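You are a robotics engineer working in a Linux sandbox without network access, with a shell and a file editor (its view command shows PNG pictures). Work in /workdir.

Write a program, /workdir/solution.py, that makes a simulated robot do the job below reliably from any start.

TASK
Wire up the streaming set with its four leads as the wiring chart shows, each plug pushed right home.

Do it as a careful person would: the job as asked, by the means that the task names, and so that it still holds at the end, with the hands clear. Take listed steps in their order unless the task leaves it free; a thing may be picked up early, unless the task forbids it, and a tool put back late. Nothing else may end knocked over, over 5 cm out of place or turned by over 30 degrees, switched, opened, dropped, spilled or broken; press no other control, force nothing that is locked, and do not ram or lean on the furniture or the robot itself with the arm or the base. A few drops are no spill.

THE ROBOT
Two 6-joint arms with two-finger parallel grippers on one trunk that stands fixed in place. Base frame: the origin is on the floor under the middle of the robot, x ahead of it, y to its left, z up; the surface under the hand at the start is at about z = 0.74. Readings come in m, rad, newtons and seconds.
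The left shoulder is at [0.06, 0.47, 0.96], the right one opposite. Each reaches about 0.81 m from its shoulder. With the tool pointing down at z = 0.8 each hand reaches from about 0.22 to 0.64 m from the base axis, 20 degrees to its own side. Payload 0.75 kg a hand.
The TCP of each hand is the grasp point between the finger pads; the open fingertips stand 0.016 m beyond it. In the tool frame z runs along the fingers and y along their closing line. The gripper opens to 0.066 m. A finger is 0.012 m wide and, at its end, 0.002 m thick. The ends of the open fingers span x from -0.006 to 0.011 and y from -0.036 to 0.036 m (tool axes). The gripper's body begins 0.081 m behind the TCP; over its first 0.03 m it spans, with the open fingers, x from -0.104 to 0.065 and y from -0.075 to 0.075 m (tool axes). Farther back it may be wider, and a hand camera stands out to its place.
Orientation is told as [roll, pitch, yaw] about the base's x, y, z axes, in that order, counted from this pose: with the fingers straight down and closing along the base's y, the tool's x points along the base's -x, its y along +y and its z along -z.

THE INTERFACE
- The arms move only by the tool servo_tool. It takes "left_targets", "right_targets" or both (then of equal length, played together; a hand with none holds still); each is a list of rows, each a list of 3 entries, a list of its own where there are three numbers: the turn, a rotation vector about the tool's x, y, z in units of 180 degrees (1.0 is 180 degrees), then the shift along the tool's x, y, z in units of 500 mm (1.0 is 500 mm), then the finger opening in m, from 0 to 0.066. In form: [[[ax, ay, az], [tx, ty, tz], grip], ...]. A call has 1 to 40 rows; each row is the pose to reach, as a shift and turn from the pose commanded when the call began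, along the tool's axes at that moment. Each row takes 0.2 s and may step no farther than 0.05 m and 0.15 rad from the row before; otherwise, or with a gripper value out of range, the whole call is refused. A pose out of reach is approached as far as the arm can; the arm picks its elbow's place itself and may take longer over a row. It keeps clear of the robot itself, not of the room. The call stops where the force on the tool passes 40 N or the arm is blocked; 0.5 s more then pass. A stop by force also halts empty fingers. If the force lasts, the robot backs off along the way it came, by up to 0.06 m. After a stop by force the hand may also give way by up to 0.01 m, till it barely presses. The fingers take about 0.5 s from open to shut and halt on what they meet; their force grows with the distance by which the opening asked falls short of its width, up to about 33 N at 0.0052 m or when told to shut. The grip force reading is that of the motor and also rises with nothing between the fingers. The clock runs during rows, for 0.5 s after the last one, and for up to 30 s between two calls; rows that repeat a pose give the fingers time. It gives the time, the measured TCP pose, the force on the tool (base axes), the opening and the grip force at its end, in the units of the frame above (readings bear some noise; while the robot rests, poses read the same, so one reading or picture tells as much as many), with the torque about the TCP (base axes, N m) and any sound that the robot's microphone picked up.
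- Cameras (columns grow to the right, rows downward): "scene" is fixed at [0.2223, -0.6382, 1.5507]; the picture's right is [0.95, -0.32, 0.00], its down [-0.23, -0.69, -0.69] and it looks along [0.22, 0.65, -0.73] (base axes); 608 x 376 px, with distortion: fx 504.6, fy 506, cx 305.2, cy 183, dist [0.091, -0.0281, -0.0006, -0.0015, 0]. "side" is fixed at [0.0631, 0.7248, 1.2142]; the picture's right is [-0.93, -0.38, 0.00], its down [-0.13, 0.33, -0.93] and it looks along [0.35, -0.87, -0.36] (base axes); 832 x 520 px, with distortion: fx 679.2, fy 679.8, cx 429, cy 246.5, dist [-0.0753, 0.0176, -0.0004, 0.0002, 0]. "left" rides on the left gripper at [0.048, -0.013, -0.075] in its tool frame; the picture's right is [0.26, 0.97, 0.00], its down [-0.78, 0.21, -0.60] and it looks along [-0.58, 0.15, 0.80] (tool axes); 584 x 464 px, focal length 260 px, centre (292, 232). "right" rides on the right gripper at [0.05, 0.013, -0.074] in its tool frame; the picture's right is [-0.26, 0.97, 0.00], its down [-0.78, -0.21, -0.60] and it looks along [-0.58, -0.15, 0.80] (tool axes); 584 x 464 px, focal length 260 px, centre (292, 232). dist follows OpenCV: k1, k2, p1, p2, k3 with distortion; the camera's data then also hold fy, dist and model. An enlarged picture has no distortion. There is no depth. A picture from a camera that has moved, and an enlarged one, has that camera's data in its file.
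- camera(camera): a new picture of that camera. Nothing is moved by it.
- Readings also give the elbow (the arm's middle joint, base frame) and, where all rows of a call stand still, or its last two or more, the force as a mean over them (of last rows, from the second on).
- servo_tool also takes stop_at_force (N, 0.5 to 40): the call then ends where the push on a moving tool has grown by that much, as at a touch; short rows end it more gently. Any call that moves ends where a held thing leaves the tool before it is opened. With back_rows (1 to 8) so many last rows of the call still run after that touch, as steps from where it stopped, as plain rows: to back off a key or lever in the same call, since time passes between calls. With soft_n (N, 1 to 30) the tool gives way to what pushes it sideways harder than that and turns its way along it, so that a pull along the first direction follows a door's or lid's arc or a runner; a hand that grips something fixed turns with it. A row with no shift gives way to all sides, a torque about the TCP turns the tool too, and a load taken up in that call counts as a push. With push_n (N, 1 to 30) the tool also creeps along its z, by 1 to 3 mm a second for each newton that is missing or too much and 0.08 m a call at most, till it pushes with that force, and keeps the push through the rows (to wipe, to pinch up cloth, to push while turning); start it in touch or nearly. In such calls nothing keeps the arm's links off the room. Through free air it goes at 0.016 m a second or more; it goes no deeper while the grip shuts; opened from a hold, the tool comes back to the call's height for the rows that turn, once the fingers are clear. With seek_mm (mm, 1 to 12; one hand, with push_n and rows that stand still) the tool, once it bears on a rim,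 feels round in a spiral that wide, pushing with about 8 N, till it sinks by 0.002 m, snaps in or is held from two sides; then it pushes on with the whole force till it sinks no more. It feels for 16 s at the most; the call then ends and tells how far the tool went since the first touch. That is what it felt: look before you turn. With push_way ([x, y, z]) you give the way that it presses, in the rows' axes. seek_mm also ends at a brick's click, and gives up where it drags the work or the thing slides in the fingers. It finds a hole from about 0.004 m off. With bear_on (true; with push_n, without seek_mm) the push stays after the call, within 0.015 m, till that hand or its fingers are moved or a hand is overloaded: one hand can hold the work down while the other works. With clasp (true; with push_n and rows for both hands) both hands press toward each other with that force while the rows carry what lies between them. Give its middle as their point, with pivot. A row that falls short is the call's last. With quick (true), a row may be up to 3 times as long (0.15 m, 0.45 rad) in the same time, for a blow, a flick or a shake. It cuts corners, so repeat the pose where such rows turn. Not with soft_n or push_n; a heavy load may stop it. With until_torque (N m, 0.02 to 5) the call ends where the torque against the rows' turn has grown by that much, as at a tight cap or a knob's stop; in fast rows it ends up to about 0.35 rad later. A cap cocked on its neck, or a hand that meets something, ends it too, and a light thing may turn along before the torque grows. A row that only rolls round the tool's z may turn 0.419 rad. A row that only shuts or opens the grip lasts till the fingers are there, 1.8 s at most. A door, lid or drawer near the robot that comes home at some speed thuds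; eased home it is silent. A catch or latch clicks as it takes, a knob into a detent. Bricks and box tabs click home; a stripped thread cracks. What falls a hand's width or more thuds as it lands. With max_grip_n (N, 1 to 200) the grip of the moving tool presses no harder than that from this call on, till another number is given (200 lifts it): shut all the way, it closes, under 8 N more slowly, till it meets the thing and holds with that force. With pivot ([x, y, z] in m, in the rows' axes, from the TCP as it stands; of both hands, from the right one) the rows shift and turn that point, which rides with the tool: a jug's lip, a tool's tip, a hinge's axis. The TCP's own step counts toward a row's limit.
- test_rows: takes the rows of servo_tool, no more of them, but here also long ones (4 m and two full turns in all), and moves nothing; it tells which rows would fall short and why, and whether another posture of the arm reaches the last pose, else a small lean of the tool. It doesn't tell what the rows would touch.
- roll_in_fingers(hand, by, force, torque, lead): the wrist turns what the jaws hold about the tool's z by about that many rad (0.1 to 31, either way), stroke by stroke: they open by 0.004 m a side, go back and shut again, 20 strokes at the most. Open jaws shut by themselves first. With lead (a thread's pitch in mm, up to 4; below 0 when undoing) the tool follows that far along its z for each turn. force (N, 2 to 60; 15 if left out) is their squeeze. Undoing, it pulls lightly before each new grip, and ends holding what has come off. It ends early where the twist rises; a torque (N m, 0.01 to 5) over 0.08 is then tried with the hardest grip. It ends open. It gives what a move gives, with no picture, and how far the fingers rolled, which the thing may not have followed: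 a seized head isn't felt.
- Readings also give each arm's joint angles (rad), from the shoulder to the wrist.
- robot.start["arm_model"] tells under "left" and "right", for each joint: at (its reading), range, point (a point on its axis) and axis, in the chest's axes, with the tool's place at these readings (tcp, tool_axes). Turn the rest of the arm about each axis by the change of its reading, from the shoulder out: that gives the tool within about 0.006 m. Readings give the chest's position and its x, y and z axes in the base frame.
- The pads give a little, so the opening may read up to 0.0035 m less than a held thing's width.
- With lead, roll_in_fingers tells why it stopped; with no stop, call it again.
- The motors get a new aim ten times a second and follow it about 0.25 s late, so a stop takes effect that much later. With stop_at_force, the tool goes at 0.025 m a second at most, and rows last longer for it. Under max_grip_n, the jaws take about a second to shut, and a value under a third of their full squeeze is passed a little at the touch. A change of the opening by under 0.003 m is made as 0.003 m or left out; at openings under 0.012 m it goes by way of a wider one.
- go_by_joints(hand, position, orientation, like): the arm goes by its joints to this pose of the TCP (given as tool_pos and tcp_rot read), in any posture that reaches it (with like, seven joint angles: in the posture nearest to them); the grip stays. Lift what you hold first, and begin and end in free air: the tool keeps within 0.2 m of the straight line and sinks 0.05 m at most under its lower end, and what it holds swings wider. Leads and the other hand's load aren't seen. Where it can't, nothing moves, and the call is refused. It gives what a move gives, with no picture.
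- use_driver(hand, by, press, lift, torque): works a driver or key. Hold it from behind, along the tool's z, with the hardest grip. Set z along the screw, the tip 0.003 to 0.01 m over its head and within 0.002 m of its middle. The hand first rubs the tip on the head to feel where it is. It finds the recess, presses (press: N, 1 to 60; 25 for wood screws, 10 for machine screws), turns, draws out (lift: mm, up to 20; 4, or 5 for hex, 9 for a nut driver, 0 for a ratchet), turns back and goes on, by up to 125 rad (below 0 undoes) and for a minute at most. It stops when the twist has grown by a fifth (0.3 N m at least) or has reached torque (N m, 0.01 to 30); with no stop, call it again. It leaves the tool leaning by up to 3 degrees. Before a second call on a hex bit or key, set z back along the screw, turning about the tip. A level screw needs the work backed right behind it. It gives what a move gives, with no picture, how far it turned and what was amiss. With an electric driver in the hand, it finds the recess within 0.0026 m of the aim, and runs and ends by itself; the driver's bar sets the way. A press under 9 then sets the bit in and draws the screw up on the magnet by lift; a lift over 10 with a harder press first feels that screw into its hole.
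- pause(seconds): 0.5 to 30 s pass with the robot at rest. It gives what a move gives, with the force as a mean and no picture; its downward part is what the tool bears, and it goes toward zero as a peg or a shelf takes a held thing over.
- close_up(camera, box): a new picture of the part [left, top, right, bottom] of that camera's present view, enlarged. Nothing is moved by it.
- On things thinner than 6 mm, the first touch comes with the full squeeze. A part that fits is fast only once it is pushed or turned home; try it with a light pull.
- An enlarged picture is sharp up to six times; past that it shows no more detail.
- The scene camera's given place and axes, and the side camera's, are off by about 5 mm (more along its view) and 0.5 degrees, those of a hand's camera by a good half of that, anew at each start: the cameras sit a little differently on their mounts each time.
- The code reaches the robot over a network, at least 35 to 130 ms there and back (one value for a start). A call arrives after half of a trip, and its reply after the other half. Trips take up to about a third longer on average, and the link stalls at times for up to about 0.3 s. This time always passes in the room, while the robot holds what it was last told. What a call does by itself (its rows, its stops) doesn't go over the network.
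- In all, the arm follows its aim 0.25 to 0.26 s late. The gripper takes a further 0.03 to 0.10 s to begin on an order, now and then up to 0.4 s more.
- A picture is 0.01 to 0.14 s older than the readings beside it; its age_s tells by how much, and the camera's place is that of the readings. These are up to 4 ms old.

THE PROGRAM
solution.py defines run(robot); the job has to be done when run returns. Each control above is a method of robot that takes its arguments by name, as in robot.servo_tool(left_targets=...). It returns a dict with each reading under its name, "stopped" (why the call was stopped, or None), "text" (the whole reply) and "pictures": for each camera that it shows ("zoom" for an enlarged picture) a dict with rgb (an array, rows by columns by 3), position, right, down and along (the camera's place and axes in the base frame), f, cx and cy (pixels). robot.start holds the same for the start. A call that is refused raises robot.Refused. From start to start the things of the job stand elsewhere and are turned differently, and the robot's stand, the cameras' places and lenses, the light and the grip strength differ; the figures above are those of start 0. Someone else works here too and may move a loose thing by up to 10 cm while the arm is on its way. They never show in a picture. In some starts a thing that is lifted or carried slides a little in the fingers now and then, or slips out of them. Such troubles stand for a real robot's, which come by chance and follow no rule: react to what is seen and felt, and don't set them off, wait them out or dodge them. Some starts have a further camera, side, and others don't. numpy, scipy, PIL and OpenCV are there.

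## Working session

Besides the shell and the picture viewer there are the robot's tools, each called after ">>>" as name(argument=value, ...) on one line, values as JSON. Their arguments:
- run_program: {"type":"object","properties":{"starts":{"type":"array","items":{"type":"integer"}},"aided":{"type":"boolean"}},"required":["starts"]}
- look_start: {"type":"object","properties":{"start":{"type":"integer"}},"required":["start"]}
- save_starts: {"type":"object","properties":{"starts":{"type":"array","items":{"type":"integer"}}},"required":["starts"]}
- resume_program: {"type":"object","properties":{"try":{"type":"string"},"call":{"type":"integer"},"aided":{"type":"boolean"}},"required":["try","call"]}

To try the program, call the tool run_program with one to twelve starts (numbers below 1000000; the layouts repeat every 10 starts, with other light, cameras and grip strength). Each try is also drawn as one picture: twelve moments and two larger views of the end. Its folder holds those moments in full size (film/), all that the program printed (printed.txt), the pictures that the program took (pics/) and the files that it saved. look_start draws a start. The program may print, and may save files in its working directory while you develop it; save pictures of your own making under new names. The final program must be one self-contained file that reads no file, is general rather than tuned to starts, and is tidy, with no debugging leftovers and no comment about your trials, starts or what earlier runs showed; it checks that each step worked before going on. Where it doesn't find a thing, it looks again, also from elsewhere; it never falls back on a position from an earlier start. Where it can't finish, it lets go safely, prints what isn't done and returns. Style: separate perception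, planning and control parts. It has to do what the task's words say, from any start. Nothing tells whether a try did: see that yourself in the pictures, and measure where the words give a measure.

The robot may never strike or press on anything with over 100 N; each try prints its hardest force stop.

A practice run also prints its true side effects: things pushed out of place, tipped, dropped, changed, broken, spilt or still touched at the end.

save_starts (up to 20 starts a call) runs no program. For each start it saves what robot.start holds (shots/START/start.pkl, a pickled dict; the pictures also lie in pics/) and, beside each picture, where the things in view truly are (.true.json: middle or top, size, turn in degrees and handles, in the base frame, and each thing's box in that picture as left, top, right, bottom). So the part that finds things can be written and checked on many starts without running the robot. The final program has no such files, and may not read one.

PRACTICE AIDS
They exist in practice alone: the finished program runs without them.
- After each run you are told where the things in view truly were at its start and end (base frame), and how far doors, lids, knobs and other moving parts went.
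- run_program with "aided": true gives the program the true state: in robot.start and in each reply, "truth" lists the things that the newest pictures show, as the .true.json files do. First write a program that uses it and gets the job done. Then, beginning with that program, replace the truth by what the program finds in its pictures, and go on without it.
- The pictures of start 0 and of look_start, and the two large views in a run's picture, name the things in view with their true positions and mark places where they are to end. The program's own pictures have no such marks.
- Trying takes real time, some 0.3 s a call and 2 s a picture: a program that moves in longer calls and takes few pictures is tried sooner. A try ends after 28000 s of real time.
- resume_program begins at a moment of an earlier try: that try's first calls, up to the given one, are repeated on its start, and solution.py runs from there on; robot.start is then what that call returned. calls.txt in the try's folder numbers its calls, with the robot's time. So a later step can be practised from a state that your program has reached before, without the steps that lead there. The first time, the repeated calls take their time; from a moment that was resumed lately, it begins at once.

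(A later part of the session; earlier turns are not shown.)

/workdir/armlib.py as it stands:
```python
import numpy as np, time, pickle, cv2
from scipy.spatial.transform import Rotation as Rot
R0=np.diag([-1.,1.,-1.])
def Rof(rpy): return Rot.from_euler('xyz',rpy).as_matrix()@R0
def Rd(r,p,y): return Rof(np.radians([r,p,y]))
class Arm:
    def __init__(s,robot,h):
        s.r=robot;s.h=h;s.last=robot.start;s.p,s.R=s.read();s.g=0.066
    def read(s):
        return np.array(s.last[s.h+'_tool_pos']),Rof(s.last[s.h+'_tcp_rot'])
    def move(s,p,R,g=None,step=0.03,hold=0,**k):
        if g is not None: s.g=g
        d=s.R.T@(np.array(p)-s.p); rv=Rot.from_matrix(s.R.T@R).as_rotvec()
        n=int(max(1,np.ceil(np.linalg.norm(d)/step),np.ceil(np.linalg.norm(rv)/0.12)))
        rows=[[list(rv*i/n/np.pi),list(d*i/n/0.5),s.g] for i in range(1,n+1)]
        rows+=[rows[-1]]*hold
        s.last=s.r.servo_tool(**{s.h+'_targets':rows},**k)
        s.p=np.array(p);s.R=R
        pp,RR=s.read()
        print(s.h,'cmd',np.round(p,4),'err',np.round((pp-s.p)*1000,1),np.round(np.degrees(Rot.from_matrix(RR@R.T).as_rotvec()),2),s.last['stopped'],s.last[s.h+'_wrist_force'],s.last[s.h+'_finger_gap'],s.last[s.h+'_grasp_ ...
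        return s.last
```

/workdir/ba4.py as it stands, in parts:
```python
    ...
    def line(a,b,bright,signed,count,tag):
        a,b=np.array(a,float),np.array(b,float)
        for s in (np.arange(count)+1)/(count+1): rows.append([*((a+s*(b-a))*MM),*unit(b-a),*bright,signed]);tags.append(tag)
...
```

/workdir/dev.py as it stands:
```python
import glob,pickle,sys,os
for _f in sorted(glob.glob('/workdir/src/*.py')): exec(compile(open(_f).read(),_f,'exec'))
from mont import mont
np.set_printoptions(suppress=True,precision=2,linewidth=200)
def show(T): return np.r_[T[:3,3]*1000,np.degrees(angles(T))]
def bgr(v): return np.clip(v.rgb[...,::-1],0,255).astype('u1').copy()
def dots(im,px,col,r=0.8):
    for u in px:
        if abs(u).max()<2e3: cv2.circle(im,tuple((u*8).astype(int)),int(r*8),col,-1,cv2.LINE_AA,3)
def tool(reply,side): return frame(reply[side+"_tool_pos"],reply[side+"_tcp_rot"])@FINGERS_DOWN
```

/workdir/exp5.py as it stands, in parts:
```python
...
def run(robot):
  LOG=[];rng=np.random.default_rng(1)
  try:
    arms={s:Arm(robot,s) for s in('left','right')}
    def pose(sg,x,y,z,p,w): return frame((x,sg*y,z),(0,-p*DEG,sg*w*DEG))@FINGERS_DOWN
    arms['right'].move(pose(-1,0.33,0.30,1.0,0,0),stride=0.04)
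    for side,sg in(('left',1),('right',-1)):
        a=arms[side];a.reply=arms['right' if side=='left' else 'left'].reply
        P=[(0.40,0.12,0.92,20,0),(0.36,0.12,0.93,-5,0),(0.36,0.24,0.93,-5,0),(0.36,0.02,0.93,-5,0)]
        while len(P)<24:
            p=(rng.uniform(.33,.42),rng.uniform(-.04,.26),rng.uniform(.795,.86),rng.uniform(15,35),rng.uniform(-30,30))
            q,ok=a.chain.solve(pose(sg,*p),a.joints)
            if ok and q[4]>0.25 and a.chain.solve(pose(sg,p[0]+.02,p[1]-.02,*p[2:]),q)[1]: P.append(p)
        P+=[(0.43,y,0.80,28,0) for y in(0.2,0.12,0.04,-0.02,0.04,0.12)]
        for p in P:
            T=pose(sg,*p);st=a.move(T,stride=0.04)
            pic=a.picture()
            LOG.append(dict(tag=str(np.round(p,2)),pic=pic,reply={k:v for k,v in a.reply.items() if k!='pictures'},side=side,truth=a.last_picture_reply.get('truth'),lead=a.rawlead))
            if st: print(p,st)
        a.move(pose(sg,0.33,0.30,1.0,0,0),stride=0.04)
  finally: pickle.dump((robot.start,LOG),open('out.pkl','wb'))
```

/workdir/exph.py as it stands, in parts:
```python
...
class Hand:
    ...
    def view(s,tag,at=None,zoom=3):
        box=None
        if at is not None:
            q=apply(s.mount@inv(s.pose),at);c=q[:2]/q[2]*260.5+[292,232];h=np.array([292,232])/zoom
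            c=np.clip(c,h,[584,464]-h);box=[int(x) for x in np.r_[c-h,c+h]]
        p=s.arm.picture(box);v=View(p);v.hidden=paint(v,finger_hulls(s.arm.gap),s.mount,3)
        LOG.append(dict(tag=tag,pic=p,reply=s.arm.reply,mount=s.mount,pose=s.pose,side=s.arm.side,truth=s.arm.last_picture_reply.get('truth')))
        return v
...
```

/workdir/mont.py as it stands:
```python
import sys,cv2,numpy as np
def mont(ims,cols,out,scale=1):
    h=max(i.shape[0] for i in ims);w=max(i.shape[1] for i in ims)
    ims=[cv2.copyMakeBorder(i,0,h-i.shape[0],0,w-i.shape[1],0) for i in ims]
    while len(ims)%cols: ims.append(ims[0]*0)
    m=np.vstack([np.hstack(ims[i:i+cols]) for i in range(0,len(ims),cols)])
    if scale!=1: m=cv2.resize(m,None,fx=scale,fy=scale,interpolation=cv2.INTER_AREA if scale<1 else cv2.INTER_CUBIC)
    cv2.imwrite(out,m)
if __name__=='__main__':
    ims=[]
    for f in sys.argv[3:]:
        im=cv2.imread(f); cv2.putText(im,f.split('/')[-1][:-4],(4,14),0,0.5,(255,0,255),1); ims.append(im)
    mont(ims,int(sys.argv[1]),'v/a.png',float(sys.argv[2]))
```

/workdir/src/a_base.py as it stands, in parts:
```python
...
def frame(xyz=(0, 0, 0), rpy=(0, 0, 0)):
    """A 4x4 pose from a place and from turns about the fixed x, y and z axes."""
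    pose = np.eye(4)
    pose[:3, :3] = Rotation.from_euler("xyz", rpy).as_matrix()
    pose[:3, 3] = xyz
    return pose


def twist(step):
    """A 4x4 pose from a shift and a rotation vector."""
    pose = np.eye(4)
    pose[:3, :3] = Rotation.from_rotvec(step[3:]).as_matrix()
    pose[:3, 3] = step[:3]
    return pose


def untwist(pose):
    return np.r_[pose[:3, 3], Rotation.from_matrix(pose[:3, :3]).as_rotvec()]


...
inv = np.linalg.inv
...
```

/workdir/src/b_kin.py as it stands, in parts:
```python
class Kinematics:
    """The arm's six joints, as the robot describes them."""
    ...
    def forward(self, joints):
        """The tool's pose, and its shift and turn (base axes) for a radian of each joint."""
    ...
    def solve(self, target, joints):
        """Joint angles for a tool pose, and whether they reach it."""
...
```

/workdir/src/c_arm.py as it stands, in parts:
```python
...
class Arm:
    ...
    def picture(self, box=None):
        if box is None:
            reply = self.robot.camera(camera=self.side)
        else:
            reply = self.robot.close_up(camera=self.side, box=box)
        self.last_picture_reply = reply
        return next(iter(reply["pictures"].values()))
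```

```bash
cd /workdir; cat > ba5.py <<'E'
from dev import *
from scipy.optimize import least_squares
D,par=pickle.load(open('ba4.pkl','rb'))
ST={r:pickle.load(open(f'runs/009_start{r}/out.pkl','rb'))[0] for r in('21','22')}
for key in sorted({(d['run'],d['side']) for d in D}):
    ds=[d for d in D if (d['run'],d['side'])==key];K=Kinematics(ST[key[0]],key[1])
    for d in ds: d['qq']=K.solve(d['T'],d['q'][K.used])[0];d['H']=inv(d['pose'])@d['m']
    def grav(q):
        T,J=K.forward(q);return J[2]+0  # torque of a unit weight at the tcp
    def pred(x,d,mode):
        S=frame(x[:3],(0,0,x[3]));T=d['T']
        if mode=='const':
            T=T.copy();T[:3,:3]=twist(np.r_[0,0,0,x[4:7]])[:3,:3]@T[:3,:3];return inv(S)@T
        if mode=='tool': return inv(S)@T@twist(x[4:10])
        dq=x[4:10].copy()
        if 'g' in mode: dq+=x[16:22]*grav(d['qq'])
        if 'b' in mode: dq+=x[22:28]*np.sign(d['lead']-np.array([0,-5e-3,2e-3,0,0,0]))
        return inv(S)@K.forward(d['qq']+dq)[0]@twist(x[10:16])
    def res(x,mode):
        r=[]
        for d in ds:
            P=pred(x,d,mode);r.append(np.r_[(P[:3,3]-d['H'][:3,3])*1000,np.degrees(untwist(P@inv(d['H']))[3:])])
        return np.array(r)
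    print(key,len(ds))
    for mode in('const','tool','j','jg','jb'):
        x0=np.zeros(28);x0[:3]=(ds[0]['T']@inv(ds[0]['H']))[:3,3]
        sig=np.r_[1,1,1,1,[.05]*6,[.001]*3,[.006]*3,[.1]*6,[.01]*6]
        o=least_squares(lambda x:np.r_[(res(x,mode)/[1,1,1,.3,.3,.3]).ravel(),(x-x0)/sig],x0,loss='soft_l1',x_scale=0.01)
        r=res(o.x,mode);print('  ',mode,'mad',1.48*np.median(abs(r),0),'S',o.x[:3]*1000,round(np.degrees(o.x[3]),1),'dq',np.degrees(o.x[4:10]), (o.x[10:13]*1000,np.degrees(o.x[13:16])) if mode=='j' else np.degrees(o.x[16:22]) if mode=='jg' else np.degrees(o.x[22:]) if mode=='jb' else '')
        if mode=='j' and key==('21','right'): print(r)
E
time python ba5.py
```

```text
('21', 'left') 15
   const mad [0.58 0.73 1.12 0.26 0.4  0.26] S [ 499.32 -122.42  788.89] -0.5 dq [-3.1   1.57  1.97  0.    0.    0.  ] 
   tool mad [0.59 0.3  0.82 0.28 1.05 0.22] S [ 496.69 -121.39  787.08] -0.5 dq [ 0.17  0.07  0.04  1.97  1.58 -2.9 ] 
   j mad [0.35 0.58 0.72 0.15 0.2  0.16] S [ 495.21 -128.65  789.27] -0.5 dq [-0.   -0.3   0.09  1.76 -1.32  1.95] (array([ 1.26, -0.1 ,  0.1 ]), array([ 0.18,  0.71, -0.02]))
   jg mad [0.48 0.47 0.5  0.14 0.14 0.16] S [ 494.93 -128.55  788.15] -0.5 dq [-0.    0.09 -1.12  1.75 -1.41  1.88] [-0.    0.65 -4.36 -2.51  1.56  0.  ]
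   jb mad [0.32 0.59 0.55 0.16 0.18 0.15] S [ 495.31 -128.96  788.93] -0.5 dq [-0.   -0.2   0.    1.77 -1.34  1.92] [ 0.   -0.03  0.    0.03  0.02  0.04]
('21', 'right') 30
   const mad [1.35 0.88 1.61 0.23 0.32 0.43] S [ 490.14 -119.51  788.08] -0.1 dq [-3.32  0.    1.91  0.    0.    0.  ] 
   tool mad [0.96 0.98 1.75 0.37 0.54 0.6 ] S [ 490.77 -117.02  780.03] -0.3 dq [ 0.15  0.15  0.45  2.31  0.17 -2.95] 
   j mad [0.41 0.43 0.55 0.09 0.16 0.11] S [ 489.66 -132.4   785.98] -0.8 dq [ 0.   -0.25  0.83 -2.14  2.01 -0.79] (array([ 1.34, -0.13,  1.29]), array([-0.18,  0.71, -0.01]))
[[ 1.41  0.63  0.6  -0.14  0.49  0.07]
 [-0.54 -0.06  0.17 -0.06  0.27  0.06]
 [ 0.85  0.8  -0.07 -0.22  0.28 -0.02]
 [ 0.01  0.56 -0.22  0.01  0.2  -0.01]
 [-0.44 -0.1  -0.03 -0.12 -0.04 -0.02]
 [-0.07 -0.45 -0.79 -0.   -0.17  0.21]
 [ 0.14 -0.04 -0.4  -0.05 -0.11 -0.05]
 [ 0.38 -0.05  0.19 -0.08  0.01 -0.12]
 [-0.24 -0.54 -0.31  0.02 -0.05  0.13]
 [-0.71 -0.12 -0.63  0.06 -0.12  0.06]
 [-0.19 -0.35  0.41  0.03  0.12  0.04]
 [ 0.7   0.63 -1.02 -0.07 -0.13 -0.27]
 [-0.46  0.12  0.36 -0.06  0.03  0.03]
 [-0.09  0.28  0.16 -0.05 -0.06 -0.07]
 [ 0.36 -0.28 -0.29  0.1  -0.04  0.1 ]
 [-0.35  0.45  0.2   0.08  0.03 -0.18]
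 [-0.15 -0.76 -0.89  0.14 -0.16  0.15]
 [ 0.27  0.06  0.61  0.05  0.1  -0.11]
 [-0.74 -0.41 -0.21 -0.01 -0.04  0.24]
 [ 0.35  0.26  0.46 -0.04 -0.13 -0.02]
 [-0.44 -0.08 -0.26  0.11 -0.05 -0.1 ]
 [-0.04 -0.21  0.51 -0.05 -0.11 -0.  ]
 [ 0.05 -0.32 -0.39 -0.01 -0.02  0.08]
 [-0.07 -0.49 -0.39  0.16 -0.12  0.09]
 [-0.11  0.07  0.38  0.03  0.01 -0.17]
 [ 0.03 -0.3   0.1   0.03 -0.07 -0.07]
 [-0.28 -0.17  0.02  0.08 -0.05  0.21]
 [ 0.09  0.13  0.44 -0.07 -0.11  0.06]
 [ 0.23  0.41  0.56  0.02 -0.16 -0.04]
 [ 0.63  0.52  0.3  -0.06 -0.11 -0.18]]
   jg mad [0.42 0.41 0.51 0.08 0.14 0.1 ] S [ 489.43 -132.73  786.22] -0.8 dq [ 0.   -0.4   0.76 -2.2   2.02 -0.81] [-0.   -0.09 -0.6  -1.29  0.67 -0.  ]
   jb mad [0.42 0.36 0.36 0.06 0.13 0.09] S [ 489.79 -132.17  785.74] -0.8 dq [ 0.   -0.2   0.76 -2.15  2.01 -0.79] [ 0.   -0.    0.03  0.04  0.03  0.01]
('22', 'left') 30
   const mad [0.89 0.83 0.93 0.27 0.31 0.31] S [495.03  26.24 790.17] 0.4 dq [ 2.29  0.3  -2.51  0.    0.    0.  ] 
   tool mad [0.47 0.53 1.05 0.14 0.38 0.32] S [494.18  26.56 782.94] 0.3 dq [ 0.22  0.03  0.36 -1.03  0.2   3.27] 
   j mad [0.39 0.51 0.41 0.1  0.13 0.18] S [495.58  28.03 783.47] 0.2 dq [ 0.    0.83 -0.64 -0.67  0.91 -2.87] (array([2.41, 0.13, 2.5 ]), array([0.13, 0.38, 0.03]))
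   jg mad [0.4  0.46 0.3  0.11 0.15 0.16] S [495.26  28.7  784.58] 0.2 dq [ 0.    0.21 -0.22 -0.72  0.95 -2.85] [-0.   -0.72  0.77 -1.01 -0.63 -0.  ]
   jb mad [0.34 0.51 0.37 0.06 0.15 0.2 ] S [495.55  28.07 783.67] 0.2 dq [ 0.    0.79 -0.62 -0.7   0.91 -2.85] [-0.    0.01  0.01  0.03 -0.03  0.03]
('22', 'right') 28
   const mad [2.75 2.02 1.84 0.49 0.65 0.78] S [494.67  36.65 791.81] 0.6 dq [ 4.03  4.42 -8.92  0.    0.    0.  ] 
   tool mad [0.69 2.75 1.37 1.52 1.12 1.08] S [487.2   28.71 782.84] 0.4 dq [ 0.63 -0.46  0.29  0.28  4.08  9.85] 
   j mad [0.48 0.42 0.57 0.13 0.14 0.18] S [479.78  39.81 789.45] 1.5 dq [-0.01 -0.43  0.18  5.16  0.52  5.41] (array([ 1.42, -0.34,  0.26]), array([0.17, 0.64, 0.04]))
   jg mad [0.58 0.4  0.48 0.13 0.15 0.17] S [479.57  39.51 789.4 ] 1.5 dq [-0.01 -0.46 -0.12  5.12  0.55  5.37] [-0.    0.08 -1.37 -1.42  1.01  0.  ]
   jb mad [0.4  0.48 0.55 0.16 0.13 0.17] S [479.8   39.85 789.18] 1.5 dq [-0.01 -0.39  0.18  5.16  0.49  5.43] [-0.01 -0.02  0.01  0.07  0.02  0.  ]
real	0m57.012s
user	0m56.994s
sys	0m0.164s
```

```bash
cd /workdir; df -h . | tail -1; ls runs/009_start21/pics | head -5; ls runs/009_start21; cat > t10.py <<'E'
from dev import *
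import matplotlib; matplotlib.use('Agg')
E
python t10.py; cat > t10.py <<'E'
from dev import *
# chromaticity scatter of all hand pictures at the starts
H=np.zeros((400,400,3));N=np.zeros((400,400))
for s in range(20):
    st=pickle.load(open(f'shots/{s}/start.pkl','rb'))
    for side in('left','right'):
        rgb=cv2.GaussianBlur(st['pictures'][side]['rgb'].astype('f4'),(0,0),.7)
        g=cv2.morphologyEx(rgb,cv2.MORPH_GRADIENT,np.ones((3,3))).max(2)
        p=rgb[(g<22)&(rgb.max(2)>45)];t=p.sum(1)+30
        a=(p[:,0]-p[:,1])/t;b=(p[:,1]-p[:,2])/t
        i=np.clip((200-b*280).astype(int),0,399);j=np.clip((200+a*280).astype(int),0,399)
        np.add.at(H,(i,j),p/p.max(1,keepdims=True));np.add.at(N,(i,j),1)
im=(H/np.maximum(N,1)[...,None]*np.clip(np.log1p(N)/4,0,1)[...,None]*255)[...,::-1].astype('u1').copy()
im=cv2.resize(im,None,fx=2.4,fy=2.4,interpolation=cv2.INTER_NEAREST)
for k in range(-6,7):
    x=int((200+k*28)*2.4);cv2.line(im,(x,0),(x,960),(70,70,70));cv2.line(im,(0,x),(960,x),(70,70,70));cv2.putText(im,f'{k/10}',(x,12),0,.4,(255,255,255));cv2.putText(im,f'{-k/10}',(0,x),0,.4,(255,255,255))
cv2.imwrite('v/a.png',im)
E
python t10.py
```

```text
/dev/vda        252G  2.0G   80G   3% /
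000_left.json
000_left.png
000_right.json
000_right.png
000_scene.json
calls.txt
film
film.png
out.pkl
pics
printed.txt
solution.pyTraceback (most recent call last):
  File "/workdir/t10.py", line 2, in <module>
    import matplotlib; matplotlib.use('Agg')
    ^^^^^^^^^^^^^^^^^
ModuleNotFoundError: No module named 'matplotlib'
```

View /workdir/v/a.png

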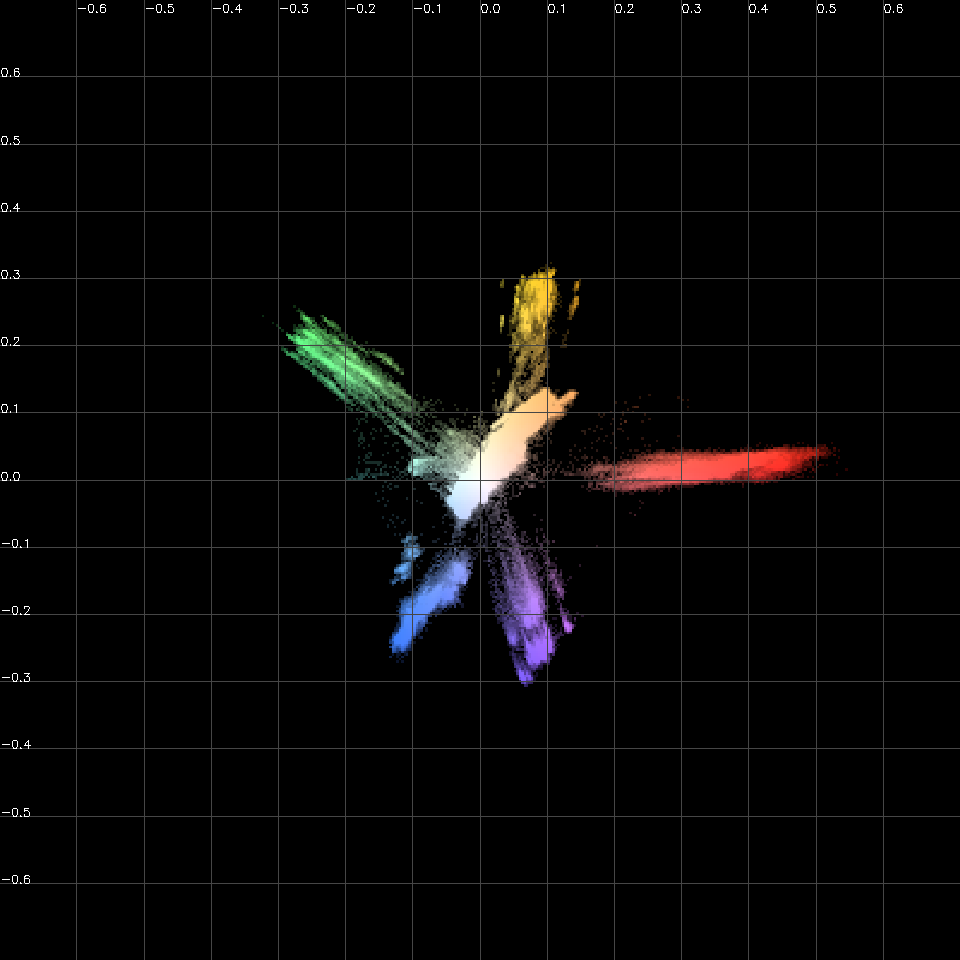

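```bash
cd /workdir; mkdir -p old; cp -r src old/src_v1; mv ba*.py t[0-9]*.py rect*.py exp*.py armlib.py old/; rm src/*; 
cat > src/a_base.py <<'E'
"""Wire up the streaming set: pick up each plug and push it home in the socket that the chart gives it.

Each hand first learns from its own camera where it truly is relative to the set. All poses are then
4x4 matrices in the set's frame: x into the boxes, y to the left, z up, the origin in the OUT socket.
A plug's frame lies in the middle of its body's front, with x toward the tongue.
"""
import itertools
from collections import Counter, namedtuple

import cv2
import numpy as np

MM = 1e-3
DEG = np.pi / 180
inv = np.linalg.inv


# ======================================================================================================
# Geometry
# ======================================================================================================

def twist(step):
    """A pose from a shift and a rotation vector."""
    pose = np.eye(4)
    pose[:3, :3] = cv2.Rodrigues(np.array(step[3:], float))[0]
    pose[:3, 3] = step[:3]
    return pose


def untwist(pose):
    turn = pose[:3, :3]
    sine = np.array([turn[2, 1] - turn[1, 2], turn[0, 2] - turn[2, 0], turn[1, 0] - turn[0, 1]]) / 2
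    return np.r_[pose[:3, 3], unit(sine) * np.arctan2(np.linalg.norm(sine), (np.trace(turn) - 1) / 2)]


def frame(xyz=(0, 0, 0), roll=0.0, pitch=0.0, yaw=0.0):
    """A pose from a place and from turns about the fixed x, y and z axes."""
    return twist([*xyz, 0, 0, yaw]) @ twist([0, 0, 0, 0, pitch, 0]) @ twist([0, 0, 0, roll, 0, 0])


def from_axes(axes, place):
    left, _, right = np.linalg.svd(np.transpose(axes))
    pose = frame(place)
    pose[:3, :3] = left @ right
    return pose


def heading(pose):
    return np.arctan2(pose[1, 0], pose[0, 0])


def shifted(pose, x=0.0, y=0.0, z=0.0):
    moved = pose.copy()
    moved[:3, 3] += (x, y, z)
    return moved


def between(start, end, share):
    pose = start @ twist([0, 0, 0, *share * untwist(inv(start) @ end)[3:]])
    pose[:3, 3] = start[:3, 3] + share * (end[:3, 3] - start[:3, 3])
    return pose


def adjoint(pose):
    """The matrix that takes a small twist from a pose's own frame to the outer frame."""
    turn = pose[:3, :3]
    return np.block([[turn, np.cross(pose[:3, 3], turn.T).T], [np.zeros((3, 3)), turn]])


def apply(pose, points):
    return np.asarray(points) @ pose[:3, :3].T + pose[:3, 3]


def unit(vectors):
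    return vectors / (np.linalg.norm(vectors, axis=-1, keepdims=True) + 1e-15)


def spread(shift, turn):
    """Six standard deviations from millimetres and degrees, each one number or three."""
    return np.r_[np.broadcast_to(shift, 3) * MM, np.broadcast_to(turn, 3) * DEG]


FINGERS_DOWN = np.diag([-1.0, 1.0, -1.0, 1.0])


class Kinematics:
    """An arm's six joints, as the robot describes them."""

    def __init__(self, start, side):
        model = start["arm_model"][side]
        self.used = np.flatnonzero(np.linalg.norm(model["axis"], axis=1) > 0.5)
        chest = from_axes(start["chest axes"], start["chest position"])
        self.tool = chest @ from_axes(model["tool_axes"], model["tcp"])
        self.axes = unit(np.array(model["axis"])[self.used] @ chest[:3, :3].T)
        self.points = apply(chest, np.array(model["point"])[self.used])
        self.zero = np.array(model["at"])[self.used]
        self.limits = np.array(model["range"])[self.used]
        shoulder, elbow, wrist = self.points[[1, 2, 4]]
        self.straight = self.zero[2] + np.arccos(unit(elbow - shoulder) @ unit(wrist - elbow))

    def forward(self, joints):
        """The tool's pose, and its shift and turn (base axes) for a radian of each joint."""
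        moved, axes, points = np.eye(4), [], []
        for axis, point, angle in zip(self.axes, self.points, joints - self.zero):
            axes.append(moved[:3, :3] @ axis)
            points.append(apply(moved, point))
            turn = twist([0, 0, 0, *axis * angle])
            turn[:3, 3] = point - turn[:3, :3] @ point
            moved = moved @ turn
        pose = moved @ self.tool
        return pose, np.c_[np.cross(axes, pose[:3, 3] - np.array(points)), axes].T

    def solve(self, target, joints):
        """Joint angles for a tool pose, and whether they reach it."""
        for _ in range(25):
            pose, jacobian = self.forward(joints)
            error = np.r_[target[:3, 3] - pose[:3, 3], untwist(target @ inv(pose))[3:]]
            if abs(error).max() < 1e-5:
                return joints, True
            damping = 1e-6 + 0.01 * error @ error
            step = np.linalg.solve(jacobian.T @ jacobian + damping * np.eye(6), jacobian.T @ error)
            joints = np.clip(joints + step / max(1.0, abs(step).max() / 0.4), *self.limits.T)
            joints[2] = min(joints[2], self.straight - 0.05)
        return joints, False

    def ease(self, joints):
        """The least angle that the arm has to spare before a joint's end, a straight elbow or a straight wrist."""
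        return min(abs(self.limits.T - joints).min(), self.straight - joints[2], joints[4])


# ======================================================================================================
# The things: the set, its chart, the plugs and the fingers
# ======================================================================================================

Kind = namedtuple("Kind", "length width height radius tongue opening")
KINDS = {
    "video": Kind(32 * MM, 20 * MM, 11 * MM, 2.4 * MM, 9 * MM, (15.4 * MM, 5.9 * MM)),
    "network": Kind(28 * MM, 15 * MM, 13 * MM, 2.4 * MM, 14 * MM, (13.2 * MM, 9.3 * MM)),
    "sound": Kind(28 * MM, 10 * MM, 10 * MM, 0.0, 14 * MM, (4.3 * MM, 4.3 * MM)),
    "usb": Kind(30 * MM, 16 * MM, 9.5 * MM, 2.4 * MM, 9 * MM, (13.5 * MM, 5.9 * MM)),
}

Socket = namedtuple("Socket", "name kind y wired")
SOCKETS = [
    Socket("console VIDEO", "video", 159 * MM, True),
    Socket("console NET", "network", 109 * MM, True),
    Socket("capture IN", "video", 40 * MM, True),
    Socket("capture OUT", "video", 0.0, False),
    Socket("capture SOUND", "sound", -38 * MM, True),
    Socket("capture USB", "usb", -76 * MM, True),
    Socket("computer NET", "network", -136 * MM, True),
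    Socket("computer USB", "usb", -176 * MM, True),
    Socket("computer LINE", "sound", -214 * MM, True),
    Socket("computer MIC", "sound", -252 * MM, False),
]
PLATE = (26.1 * MM, 17.2 * MM)

Box = namedtuple("Box", "left right top depth front_shade top_shade")
BOXES = [
    Box(263.4 * MM, 74.1 * MM, 37.5 * MM, 171.7 * MM, 0.55, 0.85),
    Box(60.8 * MM, -97.5 * MM, 22.1 * MM, 93.4 * MM, 0.15, 0.18),
    Box(-112.1 * MM, -275.5 * MM, 33.6 * MM, 148.7 * MM, 0.30, 0.40),
]
BOARD_LEFT, BOARD_RIGHT, BOARD_FRONT, BOARD_TOP = 273.5 * MM, -285.3 * MM, 2.7 * MM, -17.5 * MM
TABLE = -46.8 * MM
PLATE_SHADE, HOLE_SHADE, WOOD_SHADE, TABLE_SHADE = 0.45, 0.15, 0.3, 0.6


def box_of(socket):
    return next(box for box in BOXES if box.right < socket.y < box.left)


def seat_of(socket):
    """The pose of a plug that is home in this socket."""
    return frame((0, socket.y, 0))


def set_edges():
    """Points on the set's edges: place, way along the edge, way to its lighter side, and two flags."""
    rows = []

    def line(a, b, lighter, count, signed=True, socket=False):
        a, b = np.array(a), np.array(b)
        for s in (np.arange(count) + 1) / (count + 1):
            rows.append([*(a + s * (b - a)), *unit(b - a), *lighter, signed, socket])

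    def rectangle(y, width, height, inside):
        for side in (-1, 1):
            z, edge = side * height / 2, y + side * width / 2
            line((0, y - width / 2, z), (0, y + width / 2, z), (0, 0, -side * inside), 6, socket=True)
            line((0, edge, -height / 2), (0, edge, height / 2), (0, -side * inside, 0), 4, socket=True)

    for socket in SOCKETS:
        rectangle(socket.y, *PLATE, np.sign(PLATE_SHADE - box_of(socket).front_shade))
        width, height = KINDS[socket.kind].opening
        if socket.kind == "sound":
            for c, s in circle(8):
                rows.append([0, socket.y + c * width / 2, s * width / 2, 0, -s, c, 0, c, s, True, True])
        else:
            rectangle(socket.y, width, height, -1)
    for box in BOXES:
        line((0, box.left, box.top), (0, box.right, box.top), (0, 0, 1), 12)
        line((box.depth, box.left, box.top), (box.depth, box.right, box.top), (0, 0, 1), 12, signed=False)
        for y in (box.left, box.right):
            line((0, y, box.top), (box.depth, y, box.top), (0, 1, 0), 5, signed=False)
    line((0, BOXES[0].left, BOARD_TOP), (0, BOXES[0].right, BOARD_TOP), (0, 0, 1), 20)
    line((BOARD_FRONT, BOARD_LEFT, TABLE), (BOARD_FRONT, BOARD_RIGHT, TABLE), (0, 0, -1), 80)
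    rows = np.array(rows, float)
    return rows[:, 0:3], rows[:, 3:6], rows[:, 6:9], rows[:, 9] > 0, rows[:, 10] > 0


def set_surface():
    """Points on the set and on the table before it, with their rough shade and whether they are wood."""
    rows = []

    def patch(xs, ys, zs, shade, wood=False):
        rows.extend([x, y, z, np.log(shade), wood] for x in xs for y in ys for z in zs)

    for box in BOXES:
        ys = np.linspace(box.right + 4 * MM, box.left - 4 * MM, 16)
        patch([0], ys, [BOARD_TOP + 4 * MM, box.top - 3 * MM], box.front_shade)
        patch([4 * MM, box.depth - 6 * MM], ys, [box.top], box.top_shade)
    both = np.array([-MM, MM])
    for socket in SOCKETS:
        patch([0], socket.y + both, 0.5 * both, HOLE_SHADE)
        patch([0], socket.y + 10 * both, [0, *5 * both], PLATE_SHADE)
        patch([0], socket.y + 19 * both, [0, *5 * both], box_of(socket).front_shade)
    ys = np.linspace(BOARD_RIGHT + 4 * MM, BOARD_LEFT - 4 * MM, 45)
    patch([BOARD_FRONT], ys, [BOARD_TOP - 5 * MM, TABLE + 5 * MM], WOOD_SHADE, wood=True)
    patch([-7 * MM, -20 * MM], ys, [TABLE], TABLE_SHADE)
    patch([0, 10 * MM, 20 * MM], [*BOARD_LEFT + 0.035 + 5 * both, *BOARD_RIGHT - 0.035 + 5 * both], [TABLE], TABLE_SHADE)
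    rows = np.array(rows, float)
    return rows[:, :3], rows[:, 3:]


def circle(count):
    turn = np.arange(count) * 2 * np.pi / count
    return np.c_[np.cos(turn), np.sin(turn)]


def plug_hulls(kind):
    """The coloured parts of a plug, its body and its cord guard, as the corners of convex solids."""
    size = KINDS[kind]

    def rings(*stations):
        return np.vstack([np.c_[np.full(24, x), radius * circle(24)] for x, radius in stations])

    if kind == "sound":
        body = rings((0, size.width / 2), (-size.length, size.width / 2))
    else:
        quarter = circle(12)[:4]
        corner = np.array([[c * flat, s * flat, up] for c, s in quarter for flat, up in quarter])
        corner = np.array([size.length, size.width, size.height]) / 2 + size.radius * (corner - 1)
        body = np.vstack([corner * s for s in itertools.product((-1, 1), repeat=3)]) - [size.length / 2, 0, 0]
    return body, rings((-size.length, 3.9 * MM), (-size.length - GUARD, 2.7 * MM))


def finger_hulls(gap):
    """Both fingers' blades, then their roots, in the tool's frame."""
    blade = [(4.8, 0.1, 16), (-4.8, 0.1, 16), (4.8, 2.1, 16), (-4.8, 2.1, 16), (-28.6, 7.1, -53.4),
             (15.5, 5.4, -37), (15.6, 22.7, -34), (-26.6, 7.5, -58), (-30, 25.5, -58)]
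    profile = [(22.5, -57), (25.5, -52), (25, -48), (23.2, -45), (20.2, -43.3), (13.3, -72), (-20, -72)]
    root = [(x, y, z) for x, z in profile for y in (0.1 * (16 - z), 25.5)] + [(-20, 6.6, -50)]
    return [(MM * np.array(part) + [0, gap / 2, 0]) * [1, side, 1] for part in (blade, root) for side in (-1, 1)]


GUARD = 10 * MM
FINGER_TIP = 16 * MM
WIDE_OPEN = 66 * MM
EDGE_POINTS, EDGE_ALONG, EDGE_LIGHTER, EDGE_SIGNED, EDGE_OF_SOCKET = set_edges()
SURFACE_POINTS, SURFACE_LOOKS = set_surface()
HULLS = {kind: plug_hulls(kind) for kind in KINDS}
E
cat > src/b_vision.py <<'E'


# ======================================================================================================
# Perception
# ======================================================================================================

Fit = namedtuple("Fit", "pose share count information")
Plug = namedtuple("Plug", "kind pose share")


class View:
    """A picture, with its colour cast taken out and a mask of what stands in the way."""

    def __init__(self, picture, cast=1.0):
        self.rgb = picture["rgb"].astype(np.float32) / np.float32(cast)
        self.f = picture["f"]
        self.centre = np.array([picture["cx"], picture["cy"]]) - 0.5
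        self.size = np.array(self.rgb.shape[1::-1])
        self.hidden = np.zeros(self.rgb.shape[:2], bool)
        r, g, b = np.moveaxis(cv2.GaussianBlur(self.rgb, (0, 0), 0.7), -1, 0)
        self.grey = (r + g + b) / 3
        red, yellow = (r - g) / (r + g + b + 30), (g - b) / (r + g + b + 30)
        self.tints = {
            "video": (red - abs(yellow)) / 0.36,
            "network": (yellow - 0.9 * abs(red)) / 0.19,
            "sound": (-red + np.minimum(yellow, 0)) / 0.23,
            "usb": (-yellow - 3 * np.maximum(red, 0)) / 0.20,
        }
        self.coloured = np.max(list(self.tints.values()), axis=0) > 0.5

    def project(self, points):
        return points[..., :2] / np.maximum(points[..., 2:], 5 * MM) * self.f + self.centre

    def shows(self, pixels, mask=None):
        inside = ((pixels > 3) & (pixels < self.size - 4)).all(axis=-1)
        index = np.clip(pixels, 0, self.size - 1).astype(int)
        return inside & ~(self.hidden if mask is None else mask)[index[..., 1], index[..., 0]]

    def paint(self, hulls, pose, margin=0):
        """A mask of the pixels that these convex solids cover."""
        mask = np.zeros(self.grey.shape, np.uint8)
        for corners in hulls:
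            pixels = np.clip(self.project(apply(pose, corners)), -2e4, 2e4).astype(np.float32)
            cv2.fillConvexPoly(mask, np.round(cv2.convexHull(pixels) * 8).astype(np.int32), 1, cv2.LINE_8, 3)
        return grown(mask, margin)


def disc(radius):
    return cv2.getStructuringElement(cv2.MORPH_ELLIPSE, (2 * round(radius) + 1,) * 2)


def grown(mask, margin):
    return cv2.dilate(mask.astype(np.uint8), disc(margin)) > 0


def sample(image, pixels):
    flat = pixels.reshape(-1, pixels.shape[-2], 2).astype(np.float32)
    values = cv2.remap(image, flat, None, cv2.INTER_LINEAR, borderMode=cv2.BORDER_REPLICATE)
    return values.reshape(pixels.shape[:-1] + image.shape[2:])


def colour_cast(picture):
    """The colour that grey things have in this camera."""
    rgb = picture["rgb"].reshape(-1, 3).astype(float)
    level = rgb.mean(axis=1, keepdims=True) + 1e-3
    return np.median((rgb / level)[(level[:, 0] > 50) & (level[:, 0] < 235)], axis=0)


def outline(view, hulls, pose):
    """Points on the joint outline of convex solids, with their pixels, outward normals and solids' numbers."""
    shapes = []
    for corners in hulls:
        pixels = view.project(apply(pose, corners)).astype(np.float32)
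        order = cv2.convexHull(pixels, returnPoints=False)[:, 0]
        shapes.append((corners[order], pixels[order], np.roll(pixels[order], -1, axis=0) - pixels[order]))
    result = []
    for number, (corners, _, sides) in enumerate(shapes):
        run = np.r_[0, np.cumsum(np.linalg.norm(sides, axis=1))]
        stations = np.arange(0, run[-1], max(2.5, run[-1] / 240))
        i = np.searchsorted(run, stations, "right") - 1
        share = ((stations - run[i]) / (run[i + 1] - run[i]))[:, None]
        points = corners[i] + share * (np.roll(corners, -1, axis=0)[i] - corners[i])
        pixels, keep = view.project(apply(pose, points)), np.ones(len(points), bool)
        for _, starts, ways in shapes[:number] + shapes[number + 1:]:
            keep &= ((pixels[:, None] - starts) * unit(ways[:, ::-1] * [1, -1])).sum(axis=2).max(axis=1) > 2
        result.append((points[keep], pixels[keep], unit(sides[i][keep, ::-1] * [1, -1]), np.full(keep.sum(), number)))
    return [np.concatenate(column) for column in zip(*result)]


def adjust(view, pose, points, pixels, across, prior, prior_cov, scale):
    """Robust least squares for a model's pose in the camera, from points that should lie on image lines."""
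    belief = inv(prior_cov)
    for _ in range(4):
        seen = apply(pose, points)
        error = ((view.project(seen) - pixels) * across).sum(axis=1)
        slope = np.c_[across, -(across * seen[:, :2]).sum(axis=1) / seen[:, 2]] * view.f / seen[:, 2:] @ pose[:3, :3]
        jacobian = np.c_[slope, np.cross(points, slope)]
        weighted = jacobian.T / (1 + (error / scale) ** 2) / max(scale, 1.0) ** 2
        information = weighted @ jacobian
        pose = pose @ twist(np.linalg.solve(information + belief, -weighted @ error - belief @ untwist(inv(prior) @ pose)))
    return pose, error, information


def fit_fingers(view, gap, guess):
    """The tool's pose in its camera, from the outline of the dark fingers."""
    hulls = finger_hulls(gap)
    light = cv2.GaussianBlur(np.log(view.grey + 15), (0, 0), 1.0)
    points, _, outward, part = outline(view, hulls, guess)
    points, outward = apply(guess, points[part < 2][::2]), outward[part < 2][::2]
    grid = np.arange(-12, 13) * MM
    shifts = np.array(list(itertools.product(grid, grid, grid[::3])))
    scores = []
    for some in np.array_split(shifts, 12):
        pixels = view.project(points + some[:, None])
        contrast = sample(light, pixels + 4 * outward) - sample(light, pixels - 4 * outward)
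        scores.extend(np.clip(contrast, -1, 0.6).sum(axis=1))
    pose = shifted(guess, *shifts[np.argmax(scores)])
    for reach in (8, 4, 2, 2):
        points, pixels, outward, part = outline(view, hulls, pose)
        steps = np.arange(-reach, reach + 0.01, 0.5)
        slope = np.gradient(sample(view.grey, pixels[:, None] + steps[:, None] * outward[:, None]), axis=1)
        shown = (part < 2) & view.shows(pixels)
        good = shown & (slope.max(axis=1) > 2)
        found = pixels + steps[slope.argmax(axis=1)][:, None] * outward
        pose, error, information = adjust(view, pose, points[good], found[good], outward[good], guess,
                                          np.diag(spread(4, 0.15) ** 2), max(reach / 3, 1.0))
    count = (abs(error) < 1.5).sum()
    return Fit(pose, count / max(shown.sum(), 1), count, information)


def search_set(view, guess, cov):
    """The set's pose in the camera at which its light, dark and wooden parts best fit the picture."""
    smooth = cv2.GaussianBlur(view.rgb, (0, 0), 1.2)
    warmth = (smooth[..., 0] - smooth[..., 2]) / (smooth.sum(axis=2) + 60)
    layers = np.dstack([np.log(smooth.mean(axis=2) + 15), warmth, ~view.hidden]).astype(np.float32)
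    layers[[0, -1], :, 2] = layers[:, [0, -1], 2] = 0

    def score(steps):
        values = sample(layers, view.project(np.array([apply(guess @ twist(s), SURFACE_POINTS) for s in steps])))
        shown = values[..., 2:]
        count = shown.sum(axis=1, keepdims=True) + 1
        a, b = ((v - (v * shown).sum(axis=1, keepdims=True) / count) * shown for v in (values[..., :2], SURFACE_LOOKS))
        likeness = (a * b).sum(axis=1) / np.sqrt((a * a).sum(axis=1) * (b * b).sum(axis=1) + 1e-3)
        oddness = ((steps @ inv(cov)) * steps).sum(axis=1)
        return likeness.mean(axis=1) * (count[:, 0, 0] / len(SURFACE_POINTS)) ** 0.15 - 0.002 * oddness

    random = np.random.default_rng(0)
    steps = random.multivariate_normal(np.zeros(6), cov, 4000)
    scores = np.concatenate([score(some) for some in np.array_split(steps, 8)])
    for size in np.geomspace(1, 0.05, 20):
        best = np.argsort(-scores)[:int(10 + 90 * size)]
        steps, scores = steps[best], scores[best]
        young = steps[random.integers(len(steps), size=400)] + random.normal(size=(400, 6)) * size * spread(10, 2)
        steps, scores = np.r_[steps, young], np.r_[scores, score(young)]
    return guess @ twist(steps[scores.argmax()])


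def match_set_edges(view, pose, reach):
    """Which of the set's edge points are in view, which were found, their pixels and their normals."""
    covered = view.hidden | grown(view.coloured, 4)
    pixels = view.project(apply(pose, EDGE_POINTS))
    along = unit(view.project(apply(pose, EDGE_POINTS + 1e-4 * EDGE_ALONG)) - pixels)
    lighter = view.project(apply(pose, EDGE_POINTS + 1e-4 * EDGE_LIGHTER)) - pixels
    across = along[:, ::-1] * [-1, 1]
    across *= np.sign((lighter * across).sum(axis=1))[:, None]
    steps = np.arange(-round(reach) - 1.5, round(reach) + 1.51, 0.5)
    rays = pixels[:, None] + steps[:, None] * across[:, None]
    profile = sum(sample(view.grey, rays + a * along[:, None]) for a in (-1.5, 0, 1.5)) / 3
    slope = profile[:, 2:] - profile[:, :-2]
    slope = np.where(EDGE_SIGNED[:, None], slope, abs(slope))
    peak = slope[:, 1:-1].argmax(axis=1) + 1
    a, b, c = (slope[np.arange(len(peak)), peak + k] for k in (-1, 0, 1))
    offset = steps[1:-1][peak] + 0.5 * np.clip((a - c) / (2 * (a - 2 * b + c) - 1e-9), -1, 1)
    found = pixels + offset[:, None] * across
    shown = view.shows(pixels, covered) & (apply(pose, EDGE_POINTS)[:, 2] > 0.02)
    return shown, shown & (b > 1.5) & (b >= a) & (b >= c) & view.shows(found, covered), found, across


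def fit_set(view, pose, prior, cov, reaches=(3.0, 2.0, 1.0, 0.8, 0.8)):
    """The set's pose in the camera from its edges, sought within so many millimetres."""
    for reach in reaches:
        reach = max(reach * MM * view.f / abs(inv(pose)[0, 3]) * 0.8, 1.0)
        shown, good, found, across = match_set_edges(view, pose, reach)
        pose, error, information = adjust(view, pose, EDGE_POINTS[good], found[good], across[good], prior, cov,
                                          max(reach / 4, 0.4))
    count = (EDGE_OF_SOCKET[good] & (abs(error) < max(0.6, reach / 3))).sum()
    return Fit(pose, count / max((shown & EDGE_OF_SOCKET).sum(), 1), count, information)


def find_set(view, guess, cov):
    """Fit the set where only a rough guess is at hand. Its sockets look alike, so try their neighbours too."""
    rough = search_set(view, guess, cov)
    starts = [rough @ frame((0, y * MM, 0)) for y in range(-40, 41, 5)]
    return max((fit_set(view, start, guess, cov, (6, 4, 3, 2, 1, 1)) for start in starts), key=lambda fit: fit.count)


def match_plug_outline(view, kind, pose, reach):
    """The outline points that were found, their pixels, their normals, and how many were in view."""
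    points, pixels, outward, _ = outline(view, HULLS[kind], pose)
    shown = view.shows(pixels) & (points[:, 0] > -KINDS[kind].length - 0.99 * GUARD)
    steps = np.arange(-reach - 2, reach + 2.01, 0.5)
    rays = pixels[:, None] + steps[:, None] * outward[:, None]
    tint = sample(view.tints[kind], rays)
    leaves = (tint[:, 3:-4] >= 0.42) & (tint[:, 4:-3] < 0.42) & (tint[:, :-7] > 0.47) & (tint[:, 7:] < 0.37)
    nearest = np.where(leaves, abs(steps[3:-4]), np.inf).argmin(axis=1) + 3
    change = np.linalg.norm(np.gradient(sample(view.rgb, rays), axis=1), axis=2)
    change *= abs(np.arange(len(steps)) - nearest[:, None] - 0.5) < 4
    weight = np.maximum(change - 0.6 * change.max(axis=1, keepdims=True), 0) + 1e-9
    found = pixels + ((weight @ steps) / weight.sum(axis=1))[:, None] * outward
    good = shown & leaves.any(axis=1) & view.shows(found)
    return points[good], found[good], outward[good], shown.sum()


def fit_plug(view, kind, guess, deviations, reaches=(3.0, 1.5, 1.0, 0.6)):
    """A plug's pose in the camera from its outline, sought within so many millimetres."""
    middle = frame((-KINDS[kind].length / 2, 0, 0))
    cov = adjoint(middle) @ np.diag(deviations ** 2) @ adjoint(middle).T
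    per_mm = MM * view.f / np.linalg.norm((guess @ middle)[:3, 3])
    pose = guess
    for reach in reaches:
        reach = max(reach * per_mm, 1.5)
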